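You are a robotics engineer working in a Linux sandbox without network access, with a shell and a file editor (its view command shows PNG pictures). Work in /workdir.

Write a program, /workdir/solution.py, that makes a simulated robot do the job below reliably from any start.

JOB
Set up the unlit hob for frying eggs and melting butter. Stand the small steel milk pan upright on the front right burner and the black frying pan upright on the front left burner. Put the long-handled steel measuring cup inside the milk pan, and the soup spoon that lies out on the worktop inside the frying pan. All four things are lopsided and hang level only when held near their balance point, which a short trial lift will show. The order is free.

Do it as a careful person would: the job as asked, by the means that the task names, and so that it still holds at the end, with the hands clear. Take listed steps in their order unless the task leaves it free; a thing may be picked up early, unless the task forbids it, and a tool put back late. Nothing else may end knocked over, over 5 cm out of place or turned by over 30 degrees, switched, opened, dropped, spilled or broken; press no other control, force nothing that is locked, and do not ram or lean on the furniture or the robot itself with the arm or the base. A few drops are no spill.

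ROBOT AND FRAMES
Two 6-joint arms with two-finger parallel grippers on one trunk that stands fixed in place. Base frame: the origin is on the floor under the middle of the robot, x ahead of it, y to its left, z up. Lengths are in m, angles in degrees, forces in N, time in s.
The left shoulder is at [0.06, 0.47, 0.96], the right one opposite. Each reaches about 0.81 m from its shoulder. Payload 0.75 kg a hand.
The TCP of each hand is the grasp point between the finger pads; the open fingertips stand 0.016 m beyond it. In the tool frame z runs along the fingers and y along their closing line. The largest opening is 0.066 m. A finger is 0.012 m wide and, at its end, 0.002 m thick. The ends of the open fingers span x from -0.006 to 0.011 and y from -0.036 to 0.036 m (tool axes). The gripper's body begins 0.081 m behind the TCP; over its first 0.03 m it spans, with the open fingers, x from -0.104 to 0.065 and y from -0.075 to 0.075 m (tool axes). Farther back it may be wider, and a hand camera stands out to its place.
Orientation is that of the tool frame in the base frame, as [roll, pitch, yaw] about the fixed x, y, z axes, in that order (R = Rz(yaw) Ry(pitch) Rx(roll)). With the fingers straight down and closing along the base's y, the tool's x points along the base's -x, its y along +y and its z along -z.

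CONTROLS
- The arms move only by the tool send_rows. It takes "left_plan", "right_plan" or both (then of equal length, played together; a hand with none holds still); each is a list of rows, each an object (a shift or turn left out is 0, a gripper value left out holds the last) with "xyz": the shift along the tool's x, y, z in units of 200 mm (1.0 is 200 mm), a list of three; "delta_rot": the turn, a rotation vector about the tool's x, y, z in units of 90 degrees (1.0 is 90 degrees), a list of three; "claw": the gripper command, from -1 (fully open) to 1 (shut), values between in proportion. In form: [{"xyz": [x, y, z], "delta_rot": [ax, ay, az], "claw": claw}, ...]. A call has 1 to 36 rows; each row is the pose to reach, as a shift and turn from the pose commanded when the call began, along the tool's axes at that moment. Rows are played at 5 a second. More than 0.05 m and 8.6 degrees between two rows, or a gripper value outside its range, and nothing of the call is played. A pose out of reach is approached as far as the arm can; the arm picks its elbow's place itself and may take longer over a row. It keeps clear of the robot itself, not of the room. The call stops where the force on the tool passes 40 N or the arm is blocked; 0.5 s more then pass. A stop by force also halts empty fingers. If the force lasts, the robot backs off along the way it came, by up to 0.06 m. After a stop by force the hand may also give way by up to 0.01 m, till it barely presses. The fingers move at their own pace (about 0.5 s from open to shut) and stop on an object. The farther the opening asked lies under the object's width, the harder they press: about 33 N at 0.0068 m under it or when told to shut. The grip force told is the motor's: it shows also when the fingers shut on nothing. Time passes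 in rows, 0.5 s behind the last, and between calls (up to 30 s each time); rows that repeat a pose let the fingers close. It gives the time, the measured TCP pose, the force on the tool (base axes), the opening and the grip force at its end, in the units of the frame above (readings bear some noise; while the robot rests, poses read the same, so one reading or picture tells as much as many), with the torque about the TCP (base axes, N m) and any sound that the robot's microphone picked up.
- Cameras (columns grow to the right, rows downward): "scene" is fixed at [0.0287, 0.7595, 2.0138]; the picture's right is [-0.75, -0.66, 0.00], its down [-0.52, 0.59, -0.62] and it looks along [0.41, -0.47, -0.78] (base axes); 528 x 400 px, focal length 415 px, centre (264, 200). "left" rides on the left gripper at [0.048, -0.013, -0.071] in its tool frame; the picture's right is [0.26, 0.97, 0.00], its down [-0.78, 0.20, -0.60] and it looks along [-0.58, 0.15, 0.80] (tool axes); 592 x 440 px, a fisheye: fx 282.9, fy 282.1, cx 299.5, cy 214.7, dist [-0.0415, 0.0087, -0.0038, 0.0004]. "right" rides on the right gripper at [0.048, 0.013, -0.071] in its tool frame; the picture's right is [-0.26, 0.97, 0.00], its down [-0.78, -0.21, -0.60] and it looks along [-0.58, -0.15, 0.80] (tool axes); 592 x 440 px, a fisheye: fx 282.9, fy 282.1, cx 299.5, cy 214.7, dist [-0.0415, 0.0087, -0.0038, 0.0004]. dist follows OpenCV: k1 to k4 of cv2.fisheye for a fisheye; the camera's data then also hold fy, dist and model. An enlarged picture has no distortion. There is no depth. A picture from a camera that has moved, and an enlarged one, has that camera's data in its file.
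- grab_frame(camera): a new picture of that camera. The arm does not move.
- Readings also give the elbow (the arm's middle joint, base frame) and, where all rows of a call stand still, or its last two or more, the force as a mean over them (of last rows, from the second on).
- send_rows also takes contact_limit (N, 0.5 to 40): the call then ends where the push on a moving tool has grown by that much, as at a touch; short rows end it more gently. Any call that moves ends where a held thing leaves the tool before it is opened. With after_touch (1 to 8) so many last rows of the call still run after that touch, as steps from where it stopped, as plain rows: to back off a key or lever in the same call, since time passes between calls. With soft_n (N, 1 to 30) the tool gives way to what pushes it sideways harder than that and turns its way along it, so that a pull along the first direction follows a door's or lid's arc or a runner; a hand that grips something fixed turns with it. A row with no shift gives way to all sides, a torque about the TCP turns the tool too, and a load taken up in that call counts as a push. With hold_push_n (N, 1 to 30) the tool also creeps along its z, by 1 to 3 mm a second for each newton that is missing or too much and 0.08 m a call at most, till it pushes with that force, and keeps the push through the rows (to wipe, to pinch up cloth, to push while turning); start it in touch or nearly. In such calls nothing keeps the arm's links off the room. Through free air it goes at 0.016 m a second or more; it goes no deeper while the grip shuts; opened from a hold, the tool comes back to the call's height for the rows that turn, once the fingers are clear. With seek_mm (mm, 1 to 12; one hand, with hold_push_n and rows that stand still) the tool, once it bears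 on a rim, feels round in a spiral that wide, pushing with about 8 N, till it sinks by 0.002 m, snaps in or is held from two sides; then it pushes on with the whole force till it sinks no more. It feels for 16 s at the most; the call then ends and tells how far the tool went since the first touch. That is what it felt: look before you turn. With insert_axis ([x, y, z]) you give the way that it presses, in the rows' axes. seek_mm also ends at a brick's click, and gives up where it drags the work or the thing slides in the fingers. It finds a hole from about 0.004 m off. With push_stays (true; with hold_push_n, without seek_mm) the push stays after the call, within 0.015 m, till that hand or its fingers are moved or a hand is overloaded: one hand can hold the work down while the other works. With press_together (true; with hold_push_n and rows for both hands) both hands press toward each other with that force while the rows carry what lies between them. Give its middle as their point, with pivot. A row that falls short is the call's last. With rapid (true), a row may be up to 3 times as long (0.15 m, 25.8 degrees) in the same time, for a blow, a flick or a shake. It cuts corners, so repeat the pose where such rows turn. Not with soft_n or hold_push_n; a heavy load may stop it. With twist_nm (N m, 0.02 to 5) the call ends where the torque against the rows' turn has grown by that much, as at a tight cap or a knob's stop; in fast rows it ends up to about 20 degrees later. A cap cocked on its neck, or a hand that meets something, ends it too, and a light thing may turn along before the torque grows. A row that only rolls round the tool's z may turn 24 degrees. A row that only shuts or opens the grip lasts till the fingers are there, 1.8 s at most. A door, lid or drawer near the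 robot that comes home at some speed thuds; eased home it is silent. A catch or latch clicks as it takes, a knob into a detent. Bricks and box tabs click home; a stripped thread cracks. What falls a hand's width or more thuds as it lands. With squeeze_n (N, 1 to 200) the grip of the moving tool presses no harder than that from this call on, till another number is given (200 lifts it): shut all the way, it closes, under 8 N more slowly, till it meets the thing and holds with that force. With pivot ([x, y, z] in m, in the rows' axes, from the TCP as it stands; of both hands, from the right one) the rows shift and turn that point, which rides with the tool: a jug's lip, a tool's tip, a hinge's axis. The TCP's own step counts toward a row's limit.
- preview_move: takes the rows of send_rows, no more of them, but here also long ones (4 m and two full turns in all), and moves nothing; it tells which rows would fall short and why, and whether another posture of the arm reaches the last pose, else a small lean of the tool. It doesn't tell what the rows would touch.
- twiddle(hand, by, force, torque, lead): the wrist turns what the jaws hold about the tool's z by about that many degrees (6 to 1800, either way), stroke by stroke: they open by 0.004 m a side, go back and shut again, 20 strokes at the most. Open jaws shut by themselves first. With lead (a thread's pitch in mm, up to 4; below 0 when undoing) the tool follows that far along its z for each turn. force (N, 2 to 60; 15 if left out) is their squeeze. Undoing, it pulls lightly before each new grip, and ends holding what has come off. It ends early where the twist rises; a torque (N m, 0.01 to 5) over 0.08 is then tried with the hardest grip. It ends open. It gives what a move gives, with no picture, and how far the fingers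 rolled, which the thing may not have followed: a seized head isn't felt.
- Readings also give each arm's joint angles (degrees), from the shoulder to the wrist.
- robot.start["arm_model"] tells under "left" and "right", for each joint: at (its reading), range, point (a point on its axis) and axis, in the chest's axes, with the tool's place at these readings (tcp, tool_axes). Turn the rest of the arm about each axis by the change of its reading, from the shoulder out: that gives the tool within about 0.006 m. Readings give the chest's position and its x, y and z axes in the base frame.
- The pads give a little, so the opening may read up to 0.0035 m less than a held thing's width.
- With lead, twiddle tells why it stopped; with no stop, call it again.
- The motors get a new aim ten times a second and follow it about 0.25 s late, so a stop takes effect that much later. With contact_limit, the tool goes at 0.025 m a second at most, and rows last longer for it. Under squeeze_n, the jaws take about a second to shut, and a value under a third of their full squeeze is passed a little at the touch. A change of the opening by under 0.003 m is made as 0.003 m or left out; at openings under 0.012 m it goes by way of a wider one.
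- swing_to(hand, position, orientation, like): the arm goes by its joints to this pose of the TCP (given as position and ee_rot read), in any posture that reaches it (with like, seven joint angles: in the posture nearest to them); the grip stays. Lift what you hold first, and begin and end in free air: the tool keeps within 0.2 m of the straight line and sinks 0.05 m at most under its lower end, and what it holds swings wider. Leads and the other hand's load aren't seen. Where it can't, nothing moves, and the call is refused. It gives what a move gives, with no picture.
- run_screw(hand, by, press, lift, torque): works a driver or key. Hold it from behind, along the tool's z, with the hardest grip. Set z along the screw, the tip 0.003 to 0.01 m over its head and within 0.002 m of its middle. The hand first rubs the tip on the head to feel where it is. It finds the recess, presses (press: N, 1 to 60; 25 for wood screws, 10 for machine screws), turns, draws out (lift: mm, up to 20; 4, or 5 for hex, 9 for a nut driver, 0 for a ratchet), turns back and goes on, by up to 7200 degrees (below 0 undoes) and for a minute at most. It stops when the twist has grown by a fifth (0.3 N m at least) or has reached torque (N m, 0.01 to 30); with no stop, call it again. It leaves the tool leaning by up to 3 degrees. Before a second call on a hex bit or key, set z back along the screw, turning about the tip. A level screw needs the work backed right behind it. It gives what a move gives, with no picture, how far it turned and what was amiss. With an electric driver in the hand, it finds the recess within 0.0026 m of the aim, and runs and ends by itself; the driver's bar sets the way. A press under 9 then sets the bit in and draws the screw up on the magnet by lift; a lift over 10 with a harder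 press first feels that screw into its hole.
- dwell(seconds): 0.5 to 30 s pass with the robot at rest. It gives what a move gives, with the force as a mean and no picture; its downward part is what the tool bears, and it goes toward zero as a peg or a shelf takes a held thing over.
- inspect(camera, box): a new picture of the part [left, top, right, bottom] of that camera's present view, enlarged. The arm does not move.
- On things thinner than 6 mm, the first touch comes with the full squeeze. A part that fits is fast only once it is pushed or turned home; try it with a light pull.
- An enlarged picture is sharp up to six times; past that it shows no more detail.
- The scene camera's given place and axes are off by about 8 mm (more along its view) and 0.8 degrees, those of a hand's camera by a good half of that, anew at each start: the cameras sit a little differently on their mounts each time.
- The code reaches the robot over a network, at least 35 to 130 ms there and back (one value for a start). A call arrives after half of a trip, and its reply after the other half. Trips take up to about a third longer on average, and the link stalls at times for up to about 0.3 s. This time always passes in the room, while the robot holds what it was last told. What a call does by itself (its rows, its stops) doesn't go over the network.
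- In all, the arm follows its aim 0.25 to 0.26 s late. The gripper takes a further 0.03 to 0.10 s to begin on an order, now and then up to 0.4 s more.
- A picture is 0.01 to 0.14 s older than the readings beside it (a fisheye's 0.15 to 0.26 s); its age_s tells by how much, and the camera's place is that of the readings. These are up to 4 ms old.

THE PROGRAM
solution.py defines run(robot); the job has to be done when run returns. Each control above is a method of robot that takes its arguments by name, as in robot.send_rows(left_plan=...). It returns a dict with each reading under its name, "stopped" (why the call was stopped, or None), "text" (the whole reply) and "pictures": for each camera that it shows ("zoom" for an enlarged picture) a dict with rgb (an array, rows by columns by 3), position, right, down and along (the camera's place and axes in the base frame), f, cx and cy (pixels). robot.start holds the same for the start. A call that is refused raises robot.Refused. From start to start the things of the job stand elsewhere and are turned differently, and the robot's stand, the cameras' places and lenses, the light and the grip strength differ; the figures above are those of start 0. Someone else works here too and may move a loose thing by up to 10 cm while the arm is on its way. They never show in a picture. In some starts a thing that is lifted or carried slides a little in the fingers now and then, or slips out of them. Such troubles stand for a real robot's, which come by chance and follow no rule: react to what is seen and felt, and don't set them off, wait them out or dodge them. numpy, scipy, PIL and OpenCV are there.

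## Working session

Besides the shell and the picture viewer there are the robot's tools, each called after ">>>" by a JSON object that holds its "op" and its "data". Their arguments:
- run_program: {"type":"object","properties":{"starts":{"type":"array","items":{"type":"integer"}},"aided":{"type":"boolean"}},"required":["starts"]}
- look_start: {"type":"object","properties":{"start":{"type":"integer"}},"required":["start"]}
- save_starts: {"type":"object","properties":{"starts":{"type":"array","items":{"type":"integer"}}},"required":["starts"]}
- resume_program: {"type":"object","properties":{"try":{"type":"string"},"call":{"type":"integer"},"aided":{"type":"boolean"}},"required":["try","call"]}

Start 0 reads:
t: 0.0
left_position: [0.2667, 0.1145, 1.1415]
left_ee_rot: [179.4, -0.3, 180.0]
left_contact_force: [0.7, -0.1, 0.4]
left_ft_torque: [0.04, 0.02, 0.04]
left_grip_width: 0.0659
left_gripper_force: 0.1
left_joint angles: [59.8, 14.5, 0.0, 54.8, 0.0, 111.4, 59.7]
left_elbow: [0.1271, 0.3551, 1.235]
right_position: [0.2644, -0.6449, 1.1342]
right_ee_rot: [179.0, -1.2, -180.0]
right_contact_force: [0.1, -0.2, -0.1]
right_ft_torque: [0.08, 0.01, -0.01]
right_grip_width: 0.0659
right_gripper_force: 0.0
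right_joint angles: [-40.5, -14.5, 0.0, 91.3, -0.1, 104.8, -40.6]
right_elbow: [0.0471, -0.459, 1.2651]
chest position: [0.0001, 0.0001, 0.9601]
chest axes: [[1.0, 0.0, 0.0], [0.0, 1.0, 0.0], [0.0, 0.0, 1.0]]
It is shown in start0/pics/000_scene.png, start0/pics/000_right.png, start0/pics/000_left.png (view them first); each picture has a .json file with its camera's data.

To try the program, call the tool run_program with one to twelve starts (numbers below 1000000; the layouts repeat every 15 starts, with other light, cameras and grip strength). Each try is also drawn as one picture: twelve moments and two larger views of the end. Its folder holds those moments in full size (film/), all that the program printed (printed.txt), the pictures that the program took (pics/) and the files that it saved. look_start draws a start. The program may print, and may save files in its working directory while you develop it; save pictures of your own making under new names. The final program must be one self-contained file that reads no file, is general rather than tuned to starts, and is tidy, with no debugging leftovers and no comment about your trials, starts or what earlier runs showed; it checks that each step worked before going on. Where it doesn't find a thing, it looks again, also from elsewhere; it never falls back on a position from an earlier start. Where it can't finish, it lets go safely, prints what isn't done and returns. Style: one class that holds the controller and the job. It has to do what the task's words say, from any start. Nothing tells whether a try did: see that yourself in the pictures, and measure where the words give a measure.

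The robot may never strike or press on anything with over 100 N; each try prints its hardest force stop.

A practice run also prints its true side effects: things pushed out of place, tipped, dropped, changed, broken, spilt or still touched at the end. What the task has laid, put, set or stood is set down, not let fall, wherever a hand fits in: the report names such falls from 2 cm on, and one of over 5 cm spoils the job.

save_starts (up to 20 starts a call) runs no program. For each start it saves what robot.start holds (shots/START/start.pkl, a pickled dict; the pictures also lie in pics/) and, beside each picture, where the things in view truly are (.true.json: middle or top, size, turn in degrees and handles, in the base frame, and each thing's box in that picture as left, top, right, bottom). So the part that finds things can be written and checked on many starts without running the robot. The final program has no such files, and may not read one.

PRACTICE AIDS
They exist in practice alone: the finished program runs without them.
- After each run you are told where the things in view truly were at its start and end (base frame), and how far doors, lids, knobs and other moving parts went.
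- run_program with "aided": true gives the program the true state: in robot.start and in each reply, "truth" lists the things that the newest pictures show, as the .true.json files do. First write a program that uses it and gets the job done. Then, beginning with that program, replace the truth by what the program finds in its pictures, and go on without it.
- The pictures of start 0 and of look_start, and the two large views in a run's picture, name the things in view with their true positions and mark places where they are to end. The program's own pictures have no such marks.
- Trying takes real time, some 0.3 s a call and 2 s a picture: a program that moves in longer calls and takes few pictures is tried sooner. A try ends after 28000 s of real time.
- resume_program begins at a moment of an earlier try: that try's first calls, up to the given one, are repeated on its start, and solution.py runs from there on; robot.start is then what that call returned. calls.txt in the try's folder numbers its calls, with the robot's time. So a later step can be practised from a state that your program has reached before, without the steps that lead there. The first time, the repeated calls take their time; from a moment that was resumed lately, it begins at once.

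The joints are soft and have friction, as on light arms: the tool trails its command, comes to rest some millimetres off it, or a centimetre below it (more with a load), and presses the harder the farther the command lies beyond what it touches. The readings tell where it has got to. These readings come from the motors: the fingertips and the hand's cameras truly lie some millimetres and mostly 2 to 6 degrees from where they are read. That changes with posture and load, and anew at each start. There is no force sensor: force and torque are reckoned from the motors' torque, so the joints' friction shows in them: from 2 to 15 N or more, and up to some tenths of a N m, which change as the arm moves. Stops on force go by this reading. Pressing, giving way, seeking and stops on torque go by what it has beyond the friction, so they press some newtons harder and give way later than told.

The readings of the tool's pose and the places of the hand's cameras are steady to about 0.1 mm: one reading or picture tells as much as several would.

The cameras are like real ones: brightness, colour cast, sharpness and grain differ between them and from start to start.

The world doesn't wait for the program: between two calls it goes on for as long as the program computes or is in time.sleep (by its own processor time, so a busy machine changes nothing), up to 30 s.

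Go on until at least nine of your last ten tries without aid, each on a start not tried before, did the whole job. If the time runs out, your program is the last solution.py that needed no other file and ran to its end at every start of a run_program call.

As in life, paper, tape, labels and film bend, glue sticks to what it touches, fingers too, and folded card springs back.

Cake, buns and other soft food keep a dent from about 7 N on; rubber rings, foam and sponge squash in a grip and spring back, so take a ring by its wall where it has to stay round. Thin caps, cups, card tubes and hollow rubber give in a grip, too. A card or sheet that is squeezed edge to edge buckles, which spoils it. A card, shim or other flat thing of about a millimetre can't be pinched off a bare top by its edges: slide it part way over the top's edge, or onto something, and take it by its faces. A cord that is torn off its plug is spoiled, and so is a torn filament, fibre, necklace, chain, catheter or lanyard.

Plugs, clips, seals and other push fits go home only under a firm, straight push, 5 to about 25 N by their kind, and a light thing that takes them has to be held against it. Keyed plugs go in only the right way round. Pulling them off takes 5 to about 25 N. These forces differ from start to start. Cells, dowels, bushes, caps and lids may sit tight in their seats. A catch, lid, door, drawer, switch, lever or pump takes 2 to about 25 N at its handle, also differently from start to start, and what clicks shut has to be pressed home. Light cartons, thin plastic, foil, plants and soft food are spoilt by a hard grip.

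```bash
cd /workdir; ls -laR . | head -50; cat start0/pics/*.json; nproc; free -g; python3 -c "import cv2, scipy, numpy, PIL; print(cv2.__version__, scipy.__version__, numpy.__version__)"; pip list 2>/dev/null
```

```text
.:
total 16
drwxr-xr-x  4 agent agent 4096 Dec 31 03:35 .
drwxr-xr-x 22 root  root  4096 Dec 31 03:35 ..
drwxr-xr-x  2 agent agent 4096 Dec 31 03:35 pics
drwxr-xr-x  3 agent agent 4096 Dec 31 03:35 start0

./pics:
total 8
drwxr-xr-x 2 agent agent 4096 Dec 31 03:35 .
drwxr-xr-x 4 agent agent 4096 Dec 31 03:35 ..

./start0:
total 12
drwxr-xr-x 3 agent agent 4096 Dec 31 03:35 .
drwxr-xr-x 4 agent agent 4096 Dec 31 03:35 ..
drwxr-xr-x 2 agent agent 4096 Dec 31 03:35 pics

./start0/pics:
total 1144
drwxr-xr-x 2 agent agent   4096 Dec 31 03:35 .
drwxr-xr-x 3 agent agent   4096 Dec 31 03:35 ..
-rw-r--r-- 1 agent agent    273 Jan  1  1970 000_left.json
-rw-r--r-- 1 agent agent 426403 Jan  1  1970 000_left.png
-rw-r--r-- 1 agent agent    274 Jan  1  1970 000_right.json
-rw-r--r-- 1 agent agent 342179 Jan  1  1970 000_right.png
-rw-r--r-- 1 agent agent    197 Jan  1  1970 000_scene.json
-rw-r--r-- 1 agent agent 376008 Jan  1  1970 000_scene.png
{"position": [0.219, 0.1015, 1.2126], "right": [-0.2562, 0.9665, 0.0139], "down": [0.7797, 0.1982, 0.594], "along": [0.5713, 0.1631, -0.8044], "f": 282.9, "cx": 299.5, "cy": 214.7, "fy": 282.1, "dist": [-0.0415, 0.0087, -0.0038, 0.0004], "model": "fisheye", "age_s": 0.211}{"position": [0.2179, -0.6334, 1.2064], "right": [0.2554, 0.9668, 0.0134], "down": [0.789, -0.2165, 0.575], "along": [0.5587, -0.1364, -0.8181], "f": 282.9, "cx": 299.5, "cy": 214.7, "fy": 282.1, "dist": [-0.0415, 0.0087, -0.0038, 0.0004], "model": "fisheye", "age_s": 0.19}{"position": [0.0287, 0.7595, 2.0138], "right": [-0.7535, -0.6575, 0.0], "down": [-0.5158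, 0.5911, -0.62], "along": [0.4077, -0.4672, -0.7846], "f": 415.0, "cx": 264.0, "cy": 200.0, "age_s": 0.103}2
               total        used        free      shared  buff/cache   available
Mem:               3           0           3           0           0           3
Swap:              0           0           0
4.12.0 1.16.1 2.3.5
```

View /workdir/start0/pics/000_scene.png

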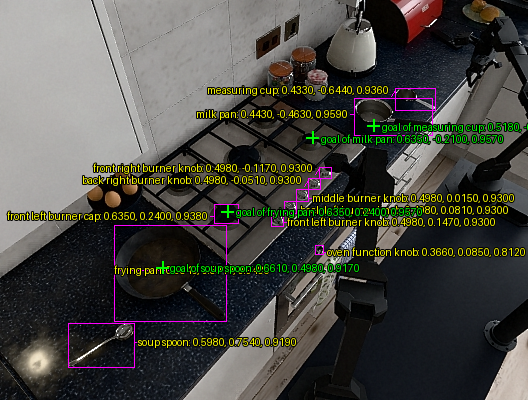

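View /workdir/start0/pics/000_right.png

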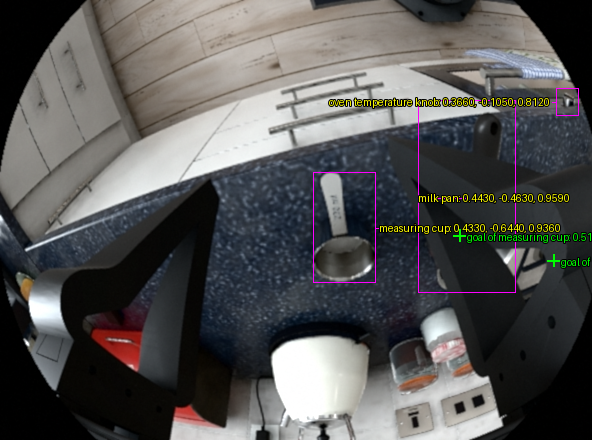

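View /workdir/start0/pics/000_left.png

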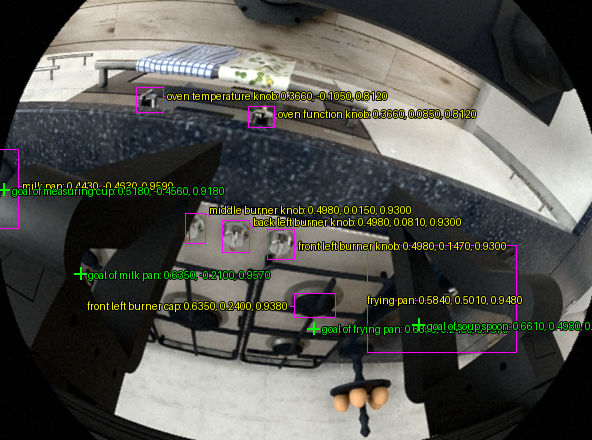

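>>> {"op": "save_starts", "data": {"starts": [0,1,2,3,4,5,6,7,8,9,10,11,12,13,14]}}

```text
shots/0: start.pkl, pics/000_scene.true.json, pics/000_right.true.json, pics/000_left.true.json
shots/1: start.pkl, pics/000_scene.true.json, pics/000_right.true.json, pics/000_left.true.json
shots/2: start.pkl, pics/000_scene.true.json, pics/000_right.true.json, pics/000_left.true.json
shots/3: start.pkl, pics/000_scene.true.json, pics/000_right.true.json, pics/000_left.true.json
shots/4: start.pkl, pics/000_scene.true.json, pics/000_right.true.json, pics/000_left.true.json
shots/5: start.pkl, pics/000_scene.true.json, pics/000_right.true.json, pics/000_left.true.json
shots/6: start.pkl, pics/000_scene.true.json, pics/000_right.true.json, pics/000_left.true.json
shots/7: start.pkl, pics/000_scene.true.json, pics/000_right.true.json, pics/000_left.true.json
shots/8: start.pkl, pics/000_scene.true.json, pics/000_right.true.json, pics/000_left.true.json
shots/9: start.pkl, pics/000_scene.true.json, pics/000_right.true.json, pics/000_left.true.json
shots/10: start.pkl, pics/000_scene.true.json, pics/000_right.true.json, pics/000_left.true.json
shots/11: start.pkl, pics/000_scene.true.json, pics/000_right.true.json, pics/000_left.true.json
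shots/12: start.pkl, pics/000_scene.true.json, pics/000_right.true.json, pics/000_left.true.json
shots/13: start.pkl, pics/000_scene.true.json, pics/000_right.true.json, pics/000_left.true.json
shots/14: start.pkl, pics/000_scene.true.json, pics/000_right.true.json, pics/000_left.true.json
```

```bash
cd /workdir; ls -R shots/0; cat shots/0/pics/000_scene.true.json; echo; python3 -c "
import pickle
d=pickle.load(open('shots/0/start.pkl','rb'))
for k,v in d.items():
    if k=='pictures':
        for c,p in v.items(): print(c,{a:(b if a!='rgb' else b.shape) for a,b in p.items()})
    else: print(k,repr(v))
"
```

```text
shots/0:
pics
start.pkl

shots/0/pics:
000_left.json
000_left.png
000_left.true.json
000_right.json
000_right.png
000_right.true.json
000_scene.json
000_scene.png
000_scene.true.json
{"time_s": 0.0, "things": [{"name": "milk pan", "centre": [0.443, -0.463, 0.959], "size": [0.288, 0.145, 0.098], "yaw": -172.0, "tilt": 0, "foot_top_z": [0.91, 1.008], "handles": [[0.36, -0.479, 0.986]], "box": [354, 98, 432, 135]}, {"name": "front right burner", "top": [0.635, -0.21, 0.957], "size": [0.16, 0.16], "yaw": -90.0}, {"name": "frying pan", "centre": [0.584, 0.501, 0.948], "size": [0.401, 0.246, 0.076], "yaw": 178.0, "tilt": 0, "foot_top_z": [0.91, 0.986], "handles": [[0.443, 0.506, 0.966]], "box": [114, 225, 226, 321]}, {"name": "front left burner", "top": [0.635, 0.24, 0.957], "size": [0.16, 0.16], "yaw": -90.0}, {"name": "measuring cup", "centre": [0.433, -0.644, 0.936], "size": [0.165, 0.078, 0.052], "yaw": 177.0, "tilt": 0, "foot_top_z": [0.91, 0.962], "handles": [[0.384, -0.642, 0.96]], "box": [395, 88, 435, 110]}, {"name": "soup spoon", "centre": [0.598, 0.754, 0.919], "size": [0.177, 0.045, 0.018], "yaw": -107.0, "tilt": 0, "foot_top_z": [0.91, 0.928], "handles":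 [[0.605, 0.778, 0.919]], "box": [68, 323, 134, 367]}, {"name": "back left burner knob", "centre": [0.498, 0.081, 0.93], "handles": [[0.498, 0.081, 0.933]], "moves": "turns", "axis": [0.0, 0.0, 1.0], "pivot": [0.498, 0.081, 0.919], "now": 0.0, "shut_open": [0.0, 180.0], "box": [284, 201, 296, 213]}, {"name": "front left burner knob", "centre": [0.498, 0.147, 0.93], "handles": [[0.498, 0.147, 0.933]], "moves": "turns", "axis": [0.0, 0.0, 1.0], "pivot": [0.498, 0.147, 0.919], "now": 0.0, "shut_open": [0.0, 180.0], "box": [271, 213, 283, 226]}, {"name": "middle burner knob", "centre": [0.498, 0.015, 0.93], "handles": [[0.498, 0.015, 0.933]], "moves": "turns", "axis": [0.0, 0.0, 1.0], "pivot": [0.498, 0.015, 0.919], "now": 0.0, "shut_open": [0.0, 180.0], "box": [296, 189, 308, 201]}, {"name": "oven function knob", "centre": [0.366, 0.085, 0.812], "handles": [[0.363, 0.085, 0.812]], "moves": "turns", "axis": [1.0, 0.0, 0.0], "pivot": [0.378, 0.085, 0.812], "now": -0.0, "shut_open": [0.0, 180.0], "box": [315, 245, 323, 254]}, {"name": "back right burner knob", "centre": [0.498, -0.051, 0.93], "handles": [[0.498, -0.051, 0.933]], "moves": "turns", "axis": [0.0, 0.0, 1.0], "pivot": [0.498, -0.051, 0.919], "now": 0.0, "shut_open": [0.0, 180.0], "box": [308, 178, 320, 189]}, {"name": "front right burner knob", "centre": [0.498, -0.117, 0.93], "handles": [[0.498, -0.117, 0.933]], "moves": "turns", "axis": [0.0, 0.0, 1.0], "pivot": [0.498, -0.117, 0.919], "now": 0.0, "shut_open": [0.0, 180.0], "box": [319, 167, 331, 178]}, {"name": "oven temperature knob", "centre": [0.366, -0.105, 0.812], "handles": [[0.363, -0.105, 0.812]], "moves": "turns", "axis": [1.0, 0.0, 0.0], "pivot": [0.378, -0.105, 0.812], "now": 0.0, "shut_open": [0.0, 290.0]}, {"name": "front left burner cap", "centre":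 [0.635, 0.24, 0.938], "size": [0.074, 0.074, 0.008], "yaw": -90.0, "tilt": 0, "foot_top_z": [0.934, 0.942], "box": [214, 204, 238, 223]}]}
stopped None
text 't: 0.0\nleft_position: [0.2667, 0.1145, 1.1415]\nleft_ee_rot: [179.4, -0.3, 180.0]\nleft_contact_force: [0.7, -0.1, 0.4]\nleft_ft_torque: [0.04, 0.02, 0.04]\nleft_grip_width: 0.0659\nleft_gripper_force: 0.1\nleft_joint angles: [59.8, 14.5, 0.0, 54.8, 0.0, 111.4, 59.7]\nleft_elbow: [0.1271, 0.3551, 1.235]\nright_position: [0.2644, -0.6449, 1.1342]\nright_ee_rot: [179.0, -1.2, -180.0]\nright_contact_force: [0.1, -0.2, -0.1]\nright_ft_torque: [0.08, 0.01, -0.01]\nright_grip_width: 0.0659\nright_gripper_force: 0.0\nright_joint angles: [-40.5, -14.5, 0.0, 91.3, -0.1, 104.8, -40.6]\nright_elbow: [0.0471, -0.459, 1.2651]\nchest position: [0.0001, 0.0001, 0.9601]\nchest axes: [[1.0, 0.0, 0.0], [0.0, 1.0, 0.0], [0.0, 0.0, 1.0]]'
t 0.0
left_position [0.2667, 0.1145, 1.1415]
left_ee_rot [179.4, -0.3, 180.0]
left_contact_force [0.7, -0.1, 0.4]
left_ft_torque [0.04, 0.02, 0.04]
left_grip_width 0.0659
left_gripper_force 0.1
left_joint angles [59.8, 14.5, 0.0, 54.8, 0.0, 111.4, 59.7]
left_elbow [0.1271, 0.3551, 1.235]
right_position [0.2644, -0.6449, 1.1342]
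right_ee_rot [179.0, -1.2, -180.0]
right_contact_force [0.1, -0.2, -0.1]
right_ft_torque [0.08, 0.01, -0.01]
right_grip_width 0.0659
right_gripper_force 0.0
right_joint angles [-40.5, -14.5, 0.0, 91.3, -0.1, 104.8, -40.6]
right_elbow [0.0471, -0.459, 1.2651]
chest position [0.0001, 0.0001, 0.9601]
chest axes [[1.0, 0.0, 0.0], [0.0, 1.0, 0.0], [0.0, 0.0, 1.0]]
scene {'position': array([0.0287, 0.7595, 2.0138]), 'right': array([-0.7535, -0.6575,  0.    ]), 'down': array([-0.5158,  0.5911, -0.62  ]), 'along': array([ 0.4077, -0.4672, -0.7846]), 'f': 415.0, 'cx': 264.0, 'cy': 200.0, 'age_s': 0.103, 'rgb': (400, 528, 3)}
right {'position': array([ 0.2179, -0.6334,  1.2064]), 'right': array([0.2554, 0.9668, 0.0134]), 'down': array([ 0.789 , -0.2165,  0.575 ]), 'along': array([ 0.5587, -0.1364, -0.8181]), 'f': 282.9, 'cx': 299.5, 'cy': 214.7, 'fy': 282.1, 'dist': array([-0.0415,  0.0087, -0.0038,  0.0004]), 'model': 'fisheye', 'age_s': 0.19, 'rgb': (440, 592, 3)}
left {'position': array([0.219 , 0.1015, 1.2126]), 'right': array([-0.2562,  0.9665,  0.0139]), 'down': array([0.7797, 0.1982, 0.594 ]), 'along': array([ 0.5713,  0.1631, -0.8044]), 'f': 282.9, 'cx': 299.5, 'cy': 214.7, 'fy': 282.1, 'dist': array([-0.0415,  0.0087, -0.0038,  0.0004]), 'model': 'fisheye', 'age_s': 0.211, 'rgb': (440, 592, 3)}
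arm_model {'left': {'at': [59.81, 14.53, 0.0, 54.82, 0.02, 111.37, 59.73], 'range': [[-175.0, 175.0], [-104.0, 70.0], [0.0, 0.0], [2.0, 178.0], [-175.0, 175.0], [-105.0, 126.0], [-175.0, 175.0]], 'point': [[0.06, 0.47, -0.048], [0.06, 0.47, 0.0], [0.06, 0.47, 0.0], [0.1268, 0.3551, 0.2755], [0.221, 0.1933, 0.346], [0.268, 0.1125, 0.3813], [0.2673, 0.1136, 0.2765]], 'axis': [[0.0, 0.0, -1.0], [0.8643, 0.5029, 0.0], [0.0, 0.0, 0.0], [0.8643, 0.5029, 0.0], [-0.4706, 0.8088, -0.3527], [0.8644, 0.5028, -0.0004], [0.0067, -0.0107, 0.9999]], 'slides': [False, False, False, False, False, False, False], 'tcp': [0.2668, 0.1146, 0.1815], 'tool_axes': [[-1.0, 0.0007, 0.0059], [0.0008, 0.9999, 0.0107], [-0.0059, 0.0107, -0.9999]]}, 'right': {'at': [-40.51, -14.5, 0.0, 91.31, -0.05, 104.81, -40.57], 'range': [[-175.0, 175.0], [-104.0, 70.0], [0.0, 0.0], [2.0, 178.0], [-175.0, 175.0], [-105.0, 126.0], [-175.0, 175.0]], 'point': [[0.06, -0.47, -0.0481], [0.06, -0.47, 0.0], [0.06, -0.47, 0.0], [0.0467, -0.4587, 0.3054], [0.1948, -0.5852, 0.351], [0.2688, -0.6484, 0.3738], [0.2665, -0.6465, 0.2691]], 'axis': [[0.0, 0.0, 1.0], [0.6496, 0.7603, 0.0], [0.0, 0.0, 0.0], [0.6496, 0.7603, 0.0], [0.7403, -0.6324, 0.2281], [0.6497, 0.7602, -0.0009], [-0.0221, 0.0178, -0.9996]], 'slides': [False, False, False, False, False, False, False], 'tcp': [0.2645, -0.6448, 0.1741], 'tool_axes': [[-0.9998, -0.0002, 0.0213], [0.0002, 0.9998, 0.0178], [-0.0213, 0.0178, -0.9996]]}}
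```

```bash
cd /workdir; cat > summ.py <<'E'
import pickle, json, sys, glob, os
for s in sorted(map(int,os.listdir('shots'))):
    d=pickle.load(open(f'shots/{s}/start.pkl','rb'))
    T=json.load(open(f'shots/{s}/pics/000_scene.true.json'))['things']
    print('==',s,d['left_position'],d['right_position'],d['pictures']['scene']['position'],d['pictures']['scene']['along'],d['pictures']['scene']['f'], d['chest position'])
    for t in T:
        if 'knob' in t['name'] and t['name']!='middle burner knob': continue
        print('   ',t['name'].ljust(22),t.get('centre',t.get('top')),t.get('size'),t.get('yaw'),t.get('handles'),t.get('foot_top_z'))
E
python3 summ.py
python3 -c "
from PIL import Image
for k in range(0,15,4):
    im=Image.new('RGB',(528*2*3//2,400*2*3//2))
    for i in range(4):
        if k+i<15: im.paste(Image.open(f'shots/{k+i}/pics/000_scene.png').resize((792,600),Image.LANCZOS),((i%2)*792,(i//2)*600))
    im.save(f'/tmp/m{k}.png')
"
```

```text
== 0 [0.2667, 0.1145, 1.1415] [0.2644, -0.6449, 1.1342] [0.0287 0.7595 2.0138] [ 0.4077 -0.4672 -0.7846] 415.0 [0.0001, 0.0001, 0.9601]
    milk pan               [0.443, -0.463, 0.959] [0.288, 0.145, 0.098] -172.0 [[0.36, -0.479, 0.986]] [0.91, 1.008]
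    front right burner     [0.635, -0.21, 0.957] [0.16, 0.16] -90.0 None None
    frying pan             [0.584, 0.501, 0.948] [0.401, 0.246, 0.076] 178.0 [[0.443, 0.506, 0.966]] [0.91, 0.986]
    front left burner      [0.635, 0.24, 0.957] [0.16, 0.16] -90.0 None None
    measuring cup          [0.433, -0.644, 0.936] [0.165, 0.078, 0.052] 177.0 [[0.384, -0.642, 0.96]] [0.91, 0.962]
    soup spoon             [0.598, 0.754, 0.919] [0.177, 0.045, 0.018] -107.0 [[0.605, 0.778, 0.919]] [0.91, 0.928]
    middle burner knob     [0.498, 0.015, 0.93] None None [[0.498, 0.015, 0.933]] None
    front left burner cap  [0.635, 0.24, 0.938] [0.074, 0.074, 0.008] -90.0 None [0.934, 0.942]
== 1 [0.2825, 0.0671, 1.1409] [0.2273, -0.6807, 1.1332] [0.4685 0.9679 1.8341] [-0.0018 -0.689  -0.7247] 323.6 [-0.0, 0.0001, 0.96]
    milk pan               [0.474, -0.535, 0.959] [0.288, 0.145, 0.098] 152.0 [[0.397, -0.498, 0.986]] [0.91, 1.008]
    front right burner     [0.587, -0.31, 0.957] [0.16, 0.16] -90.0 None None
    frying pan             [0.55, 0.497, 0.948] [0.401, 0.246, 0.076] 90.0 [[0.55, 0.638, 0.966]] [0.91, 0.986]
    front left burner      [0.585, 0.14, 0.957] [0.16, 0.16] -90.0 None None
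    measuring cup          [0.399, -0.783, 0.936] [0.165, 0.078, 0.052] 104.0 [[0.387, -0.736, 0.96]] [0.91, 0.962]
    soup spoon             [0.42, 0.6, 0.919] [0.177, 0.045, 0.018] 0.0 [[0.395, 0.6, 0.919]] [0.91, 0.928]
    middle burner knob     [0.448, -0.085, 0.93] None None [[0.448, -0.085, 0.933]] None
    front left burner cap  [0.585, 0.14, 0.938] [0.074, 0.074, 0.008] -90.0 None [0.934, 0.942]
== 2 [0.2778, 0.0852, 1.1415] [0.2515, -0.659, 1.133] [-0.0928  0.6672  2.0191] [ 0.4219 -0.3998 -0.8137] 385.2 [0.0, 0.0, 0.96]
    milk pan               [0.506, -0.51, 0.959] [0.288, 0.145, 0.098] -5.0 [[0.592, -0.514, 0.986]] [0.91, 1.008]
    front right burner     [0.585, -0.26, 0.957] [0.16, 0.16] -90.0 None None
    frying pan             [0.55, 0.547, 0.948] [0.401, 0.246, 0.076] 90.0 [[0.55, 0.688, 0.966]] [0.91, 0.986]
    front left burner      [0.585, 0.19, 0.957] [0.16, 0.16] -90.0 None None
    measuring cup          [0.468, -0.691, 0.936] [0.165, 0.078, 0.052] -145.0 [[0.428, -0.719, 0.96]] [0.91, 0.962]
    soup spoon             [0.351, 0.702, 0.919] [0.177, 0.045, 0.018] -72.0 [[0.343, 0.726, 0.919]] [0.91, 0.928]
    front left burner cap  [0.585, 0.19, 0.938] [0.074, 0.074, 0.008] -90.0 None [0.934, 0.942]
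== 3 [0.2843, 0.0597, 1.1405] [0.2897, -0.2042, 1.1424] [0.3398 1.0839 2.2129] [ 0.098  -0.6047 -0.7904] 392.4 [-0.0001, 0.0001, 0.9601]
    milk pan               [0.393, -0.528, 0.959] [0.288, 0.145, 0.098] -176.0 [[0.308, -0.538, 0.986]] [0.91, 1.008]
    front right burner     [0.585, -0.31, 0.957] [0.16, 0.16] -90.0 None None
    frying pan             [0.55, 0.497, 0.948] [0.401, 0.246, 0.076] 90.0 [[0.55, 0.638, 0.966]] [0.91, 0.986]
    front left burner      [0.585, 0.14, 0.957] [0.16, 0.16] -90.0 None None
    measuring cup          [0.48, -0.723, 0.936] [0.165, 0.078, 0.052] 48.0 [[0.513, -0.686, 0.96]] [0.91, 0.962]
    soup spoon             [0.372, 0.644, 0.919] [0.177, 0.045, 0.018] -90.0 [[0.372, 0.669, 0.919]] [0.91, 0.928]
    middle burner knob     [0.448, -0.085, 0.93] None None [[0.448, -0.085, 0.933]] None
    front left burner cap  [0.585, 0.14, 0.938] [0.074, 0.074, 0.008] -90.0 None [0.934, 0.942]
    front right burner cap [0.585, -0.31, 0.938] [0.055, 0.055, 0.008] -90.0 None [0.934, 0.942]
== 4 [0.2619, 0.1236, 1.142] [0.2506, -0.6591, 1.1332] [0.3096 0.9281 1.9841] [ 0.107  -0.5572 -0.8235] 294.8 [-0.0, -0.0, 0.96]
    milk pan               [0.409, -0.476, 0.959] [0.288, 0.145, 0.098] 3.0 [[0.494, -0.469, 0.986]] [0.91, 1.008]
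    front right burner     [0.535, -0.26, 0.957] [0.16, 0.16] -90.0 None None
    frying pan             [0.528, 0.52, 0.948] [0.401, 0.246, 0.076] 92.0 [[0.522, 0.661, 0.966]] [0.91, 0.986]
    front left burner      [0.535, 0.19, 0.957] [0.16, 0.16] -90.0 None None
    measuring cup          [0.346, -0.768, 0.936] [0.165, 0.078, 0.052] -166.0 [[0.299, -0.78, 0.96]] [0.91, 0.962]
    soup spoon             [0.309, 0.73, 0.919] [0.177, 0.045, 0.018] 110.0 [[0.318, 0.707, 0.919]] [0.91, 0.928]
    middle burner knob     [0.398, -0.035, 0.93] None None [[0.398, -0.035, 0.933]] None
    front left burner cap  [0.535, 0.19, 0.938] [0.074, 0.074, 0.008] -90.0 None [0.934, 0.942]
    kettle switch          [0.622, -0.683, 0.948] None None [[0.619, -0.679, 0.952]] None
    top cutlery drawer     [0.478, -0.655, 0.775] None None [[0.246, -0.655, 0.79]] None
    left pan support       [0.64, 0.188, 0.938] [0.223, 0.436, 0.038] -90.0 None [0.919, 0.957]
== 5 [0.2633, 0.1209, 1.1413] [0.2459, -0.6643, 1.1344] [0.225  0.9069 1.9366] [ 0.1783 -0.5799 -0.7949] 310.4 [-0.0001, -0.0002, 0.9599]
    milk pan               [0.448, -0.513, 0.959] [0.288, 0.145, 0.098] -13.0 [[0.532, -0.529, 0.986]] [0.91, 1.008]
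    front right burner     [0.535, -0.26, 0.957] [0.16, 0.16] -90.0 None None
    frying pan             [0.5, 0.547, 0.948] [0.401, 0.246, 0.076] 90.0 [[0.5, 0.688, 0.966]] [0.91, 0.986]
    front left burner      [0.535, 0.19, 0.957] [0.16, 0.16] -90.0 None None
    measuring cup          [0.434, -0.747, 0.936] [0.165, 0.078, 0.052] 12.0 [[0.482, -0.737, 0.96]] [0.91, 0.962]
    soup spoon             [0.341, 0.67, 0.919] [0.177, 0.045, 0.018] -90.0 [[0.341, 0.695, 0.919]] [0.91, 0.928]
    middle burner knob     [0.398, -0.035, 0.93] None None [[0.398, -0.035, 0.933]] None
    front left burner cap  [0.535, 0.19, 0.938] [0.074, 0.074, 0.008] -90.0 None [0.934, 0.942]
    kettle switch          [0.622, -0.683, 0.948] None None [[0.619, -0.679, 0.952]] None
    top cutlery drawer     [0.478, -0.655, 0.775] None None [[0.246, -0.655, 0.79]] None
== 6 [0.2577, 0.1325, 1.1429] [0.2677, -0.6408, 1.1344] [0.1044 0.7624 2.0562] [ 0.2972 -0.4324 -0.8513] 327.0 [-0.0001, -0.0001, 0.9599]
    milk pan               [0.407, -0.466, 0.959] [0.288, 0.145, 0.098] -178.0 [[0.322, -0.472, 0.986]] [0.91, 1.008]
    front right burner     [0.585, -0.21, 0.957] [0.16, 0.16] -90.0 None None
    frying pan             [0.55, 0.597, 0.948] [0.401, 0.246, 0.076] 90.0 [[0.55, 0.738, 0.966]] [0.91, 0.986]
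    front left burner      [0.585, 0.24, 0.957] [0.16, 0.16] -90.0 None None
    measuring cup          [0.375, -0.674, 0.936] [0.165, 0.078, 0.052] -170.0 [[0.328, -0.683, 0.96]] [0.91, 0.962]
    soup spoon             [0.339, 0.714, 0.919] [0.177, 0.045, 0.018] 98.0 [[0.343, 0.689, 0.919]] [0.91, 0.928]
    middle burner knob     [0.448, 0.015, 0.93] None None [[0.448, 0.015, 0.933]] None
    front left burner cap  [0.585, 0.24, 0.938] [0.074, 0.074, 0.008] -90.0 None [0.934, 0.942]
    kettle switch          [0.672, -0.633, 0.948] None None [[0.669, -0.629, 0.952]] None
    top cutlery drawer     [0.528, -0.605, 0.775] None None [[0.296, -0.605, 0.79]] None
== 7 [0.2781, 0.0837, 1.1413] [0.2627, -0.1234, 1.1417] [0.0508 0.6419 2.1105] [ 0.3339 -0.3856 -0.8601] 377.2 [-0.0, -0.0002, 0.9598]
    milk pan               [0.398, -0.477, 0.959] [0.288, 0.145, 0.098] 178.0 [[0.313, -0.478, 0.986]] [0.91, 1.008]
    front right burner     [0.585, -0.26, 0.957] [0.16, 0.16] -90.0 None None
    frying pan             [0.55, 0.547, 0.948] [0.401, 0.246, 0.076] 90.0 [[0.55, 0.688, 0.966]] [0.91, 0.986]
    front left burner      [0.585, 0.19, 0.957] [0.16, 0.16] -90.0 None None
    measuring cup          [0.471, -0.762, 0.936] [0.165, 0.078, 0.052] -47.0 [[0.504, -0.798, 0.96]] [0.91, 0.962]
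    soup spoon             [0.348, 0.62, 0.919] [0.177, 0.045, 0.018] 85.0 [[0.346, 0.595, 0.919]] [0.91, 0.928]
    middle burner knob     [0.448, -0.035, 0.93] None None [[0.448, -0.035, 0.933]] None
    front left burner cap  [0.585, 0.19, 0.938] [0.074, 0.074, 0.008] -90.0 None [0.934, 0.942]
    front right burner cap [0.585, -0.26, 0.938] [0.055, 0.055, 0.008] -90.0 None [0.934, 0.942]
== 8 [0.2836, 0.0638, 1.1412] [0.2908, -0.2022, 1.1422] [0.3604 0.6018 2.0535] [ 0.0746 -0.4549 -0.8874] 292.3 [-0.0, 0.0001, 0.9598]
    milk pan               [0.389, -0.55, 0.959] [0.288, 0.145, 0.098] -177.0 [[0.304, -0.558, 0.986]] [0.91, 1.008]
    front right burner     [0.535, -0.31, 0.957] [0.16, 0.16] -90.0 None None
    frying pan             [0.436, 0.404, 0.948] [0.401, 0.246, 0.076] 175.0 [[0.296, 0.416, 0.966]] [0.91, 0.986]
    front left burner      [0.535, 0.14, 0.957] [0.16, 0.16] -90.0 None None
    measuring cup          [0.367, -0.718, 0.936] [0.165, 0.078, 0.052] -166.0 [[0.32, -0.73, 0.96]] [0.91, 0.962]
    soup spoon             [0.37, 0.6, 0.919] [0.177, 0.045, 0.018] 0.0 [[0.345, 0.6, 0.919]] [0.91, 0.928]
    middle burner knob     [0.398, -0.085, 0.93] None None [[0.398, -0.085, 0.933]] None
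    front left burner cap  [0.535, 0.14, 0.938] [0.074, 0.074, 0.008] -90.0 None [0.934, 0.942]
    front right burner cap [0.535, -0.31, 0.938] [0.055, 0.055, 0.008] -90.0 None [0.934, 0.942]
    right pan support      [0.64, -0.308, 0.938] [0.223, 0.436, 0.038] -90.0 None [0.919, 0.957]
    left pan support       [0.64, 0.138, 0.938] [0.223, 0.436, 0.038] -90.0 None [0.919, 0.957]
== 9 [0.2812, 0.0733, 1.141] [0.2687, -0.1085, 1.1412] [0.3634 0.9221 1.9642] [ 0.0426 -0.6034 -0.7963] 317.8 [-0.0001, 0.0, 0.9602]
    milk pan               [0.309, -0.407, 0.959] [0.288, 0.145, 0.098] 95.0 [[0.299, -0.322, 0.986]] [0.91, 1.008]
    front right burner     [0.535, -0.26, 0.957] [0.16, 0.16] -90.0 None None
    frying pan             [0.5, 0.547, 0.948] [0.401, 0.246, 0.076] 90.0 [[0.5, 0.688, 0.966]] [0.91, 0.986]
    front left burner      [0.535, 0.19, 0.957] [0.16, 0.16] -90.0 None None
    measuring cup          [0.328, -0.816, 0.936] [0.165, 0.078, 0.052] -110.0 [[0.311, -0.861, 0.96]] [0.91, 0.962]
    soup spoon             [0.298, 0.609, 0.919] [0.177, 0.045, 0.018] -79.0 [[0.293, 0.633, 0.919]] [0.91, 0.928]
    middle burner knob     [0.398, -0.035, 0.93] None None [[0.398, -0.035, 0.933]] None
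    front left burner cap  [0.535, 0.19, 0.938] [0.074, 0.074, 0.008] -90.0 None [0.934, 0.942]
    front right burner cap [0.535, -0.26, 0.938] [0.055, 0.055, 0.008] -90.0 None [0.934, 0.942]
    left pan support       [0.64, 0.188, 0.938] [0.223, 0.436, 0.038] -90.0 None [0.919, 0.957]
== 10 [0.2753, 0.0922, 1.1415] [0.2626, -0.1231, 1.1417] [ 0.2227 -0.8058  2.0405] [ 0.1671  0.4886 -0.8564] 306.7 [0.0, 0.0002, 0.96]
    milk pan               [0.473, -0.425, 0.959] [0.288, 0.145, 0.098] 90.0 [[0.47, -0.34, 0.986]] [0.91, 1.008]
    front right burner     [0.585, -0.26, 0.957] [0.16, 0.16] -90.0 None None
    frying pan             [0.55, 0.547, 0.948] [0.401, 0.246, 0.076] 90.0 [[0.55, 0.688, 0.966]] [0.91, 0.986]
    front left burner      [0.585, 0.19, 0.957] [0.16, 0.16] -90.0 None None
    measuring cup          [0.488, -0.706, 0.936] [0.165, 0.078, 0.052] 108.0 [[0.473, -0.659, 0.96]] [0.91, 0.962]
    soup spoon             [0.356, 0.671, 0.919] [0.177, 0.045, 0.018] 103.0 [[0.362, 0.647, 0.919]] [0.91, 0.928]
    middle burner knob     [0.448, -0.035, 0.93] None None [[0.448, -0.035, 0.933]] None
    front left burner cap  [0.585, 0.19, 0.938] [0.074, 0.074, 0.008] -90.0 None [0.934, 0.942]
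    front right burner cap [0.585, -0.26, 0.938] [0.055, 0.055, 0.008] -90.0 None [0.934, 0.942]
== 11 [0.281, 0.073, 1.1414] [0.2637, -0.1205, 1.1421] [0.3598 0.7547 2.0828] [ 0.1181 -0.4961 -0.8602] 312.7 [-0.0001, 0.0, 0.96]
    milk pan               [0.416, -0.51, 0.959] [0.288, 0.145, 0.098] 174.0 [[0.331, -0.504, 0.986]] [0.91, 1.008]
    front right burner     [0.585, -0.26, 0.957] [0.16, 0.16] -90.0 None None
    frying pan             [0.55, 0.547, 0.948] [0.401, 0.246, 0.076] 90.0 [[0.55, 0.688, 0.966]] [0.91, 0.986]
    front left burner      [0.585, 0.19, 0.957] [0.16, 0.16] -90.0 None None
    measuring cup          [0.368, -0.732, 0.936] [0.165, 0.078, 0.052] 156.0 [[0.324, -0.712, 0.96]] [0.91, 0.962]
    soup spoon             [0.341, 0.562, 0.919] [0.177, 0.045, 0.018] -77.0 [[0.335, 0.586, 0.919]] [0.91, 0.928]
    middle burner knob     [0.448, -0.035, 0.93] None None [[0.448, -0.035, 0.933]] None
    front left burner cap  [0.585, 0.19, 0.938] [0.074, 0.074, 0.008] -90.0 None [0.934, 0.942]
    front right burner cap [0.585, -0.26, 0.938] [0.055, 0.055, 0.008] -90.0 None [0.934, 0.942]
== 12 [0.266, 0.1176, 1.1419] [0.2718, -0.1023, 1.1417] [ 0.3661 -0.9184  1.9493] [ 0.0207  0.5767 -0.8167] 303.4 [-0.0001, -0.0002, 0.96]
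    milk pan               [0.394, -0.491, 0.959] [0.288, 0.145, 0.098] -169.0 [[0.311, -0.511, 0.986]] [0.91, 1.008]
    front right burner     [0.585, -0.26, 0.957] [0.16, 0.16] -90.0 None None
    frying pan             [0.55, 0.547, 0.948] [0.401, 0.246, 0.076] 90.0 [[0.55, 0.688, 0.966]] [0.91, 0.986]
    front left burner      [0.585, 0.19, 0.957] [0.16, 0.16] -90.0 None None
    measuring cup          [0.49, -0.702, 0.936] [0.165, 0.078, 0.052] -100.0 [[0.482, -0.75, 0.96]] [0.91, 0.962]
    soup spoon             [0.378, 0.681, 0.919] [0.177, 0.045, 0.018] -90.0 [[0.378, 0.706, 0.919]] [0.91, 0.928]
    middle burner knob     [0.448, -0.035, 0.93] None None [[0.448, -0.035, 0.933]] None
    front left burner cap  [0.585, 0.19, 0.938] [0.074, 0.074, 0.008] -90.0 None [0.934, 0.942]
    front right burner cap [0.585, -0.26, 0.938] [0.055, 0.055, 0.008] -90.0 None [0.934, 0.942]
== 13 [0.2808, 0.076, 1.1408] [0.2932, -0.1992, 1.1641] [0.1069 0.8465 1.8861] [ 0.2978 -0.5777 -0.76  ] 329.9 [-0.0001, 0.0, 0.9599]
    milk pan               [0.423, -0.475, 0.959] [0.288, 0.145, 0.098] 90.0 [[0.42, -0.39, 0.986]] [0.91, 1.008]
    front right burner     [0.535, -0.31, 0.957] [0.16, 0.16] -90.0 None None
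    frying pan             [0.5, 0.497, 0.948] [0.401, 0.246, 0.076] 90.0 [[0.5, 0.638, 0.966]] [0.91, 0.986]
    front left burner      [0.535, 0.14, 0.957] [0.16, 0.16] -90.0 None None
    measuring cup          [0.342, -0.72, 0.936] [0.165, 0.078, 0.052] -1.0 [[0.391, -0.721, 0.96]] [0.91, 0.962]
    soup spoon             [0.316, 0.601, 0.919] [0.177, 0.045, 0.018] -74.0 [[0.309, 0.625, 0.919]] [0.91, 0.928]
    middle burner knob     [0.398, -0.085, 0.93] None None [[0.398, -0.085, 0.933]] None
    front left burner cap  [0.535, 0.14, 0.938] [0.074, 0.074, 0.008] -90.0 None [0.934, 0.942]
    front right burner cap [0.535, -0.31, 0.938] [0.055, 0.055, 0.008] -90.0 None [0.934, 0.942]
    left pan support       [0.64, 0.138, 0.938] [0.223, 0.436, 0.038] -90.0 None [0.919, 0.957]
== 14 [0.2557, 0.1373, 1.1417] [0.2792, -0.0807, 1.1418] [-0.064  -0.487   2.0938] [ 0.354   0.3444 -0.8695] 381.2 [-0.0, 0.0002, 0.96]
    milk pan               [0.423, -0.375, 0.959] [0.288, 0.145, 0.098] 90.0 [[0.42, -0.29, 0.986]] [0.91, 1.008]
    front right burner     [0.535, -0.21, 0.957] [0.16, 0.16] -90.0 None None
    frying pan             [0.5, 0.597, 0.948] [0.401, 0.246, 0.076] 90.0 [[0.5, 0.738, 0.966]] [0.91, 0.986]
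    front left burner      [0.535, 0.24, 0.957] [0.16, 0.16] -90.0 None None
    measuring cup          [0.41, -0.609, 0.936] [0.165, 0.078, 0.052] 27.0 [[0.453, -0.586, 0.96]] [0.91, 0.962]
    soup spoon             [0.37, 0.7, 0.919] [0.177, 0.045, 0.018] 0.0 [[0.345, 0.7, 0.919]] [0.91, 0.928]
    middle burner knob     [0.398, 0.015, 0.93] None None [[0.398, 0.015, 0.933]] None
    front right burner cap [0.535, -0.21, 0.938] [0.055, 0.055, 0.008] -90.0 None [0.934, 0.942]
    front left burner cap  [0.535, 0.24, 0.938] [0.074, 0.074, 0.008] -90.0 None [0.934, 0.942]
    right pan support      [0.64, -0.208, 0.938] [0.223, 0.436, 0.038] -90.0 None [0.919, 0.957]
```

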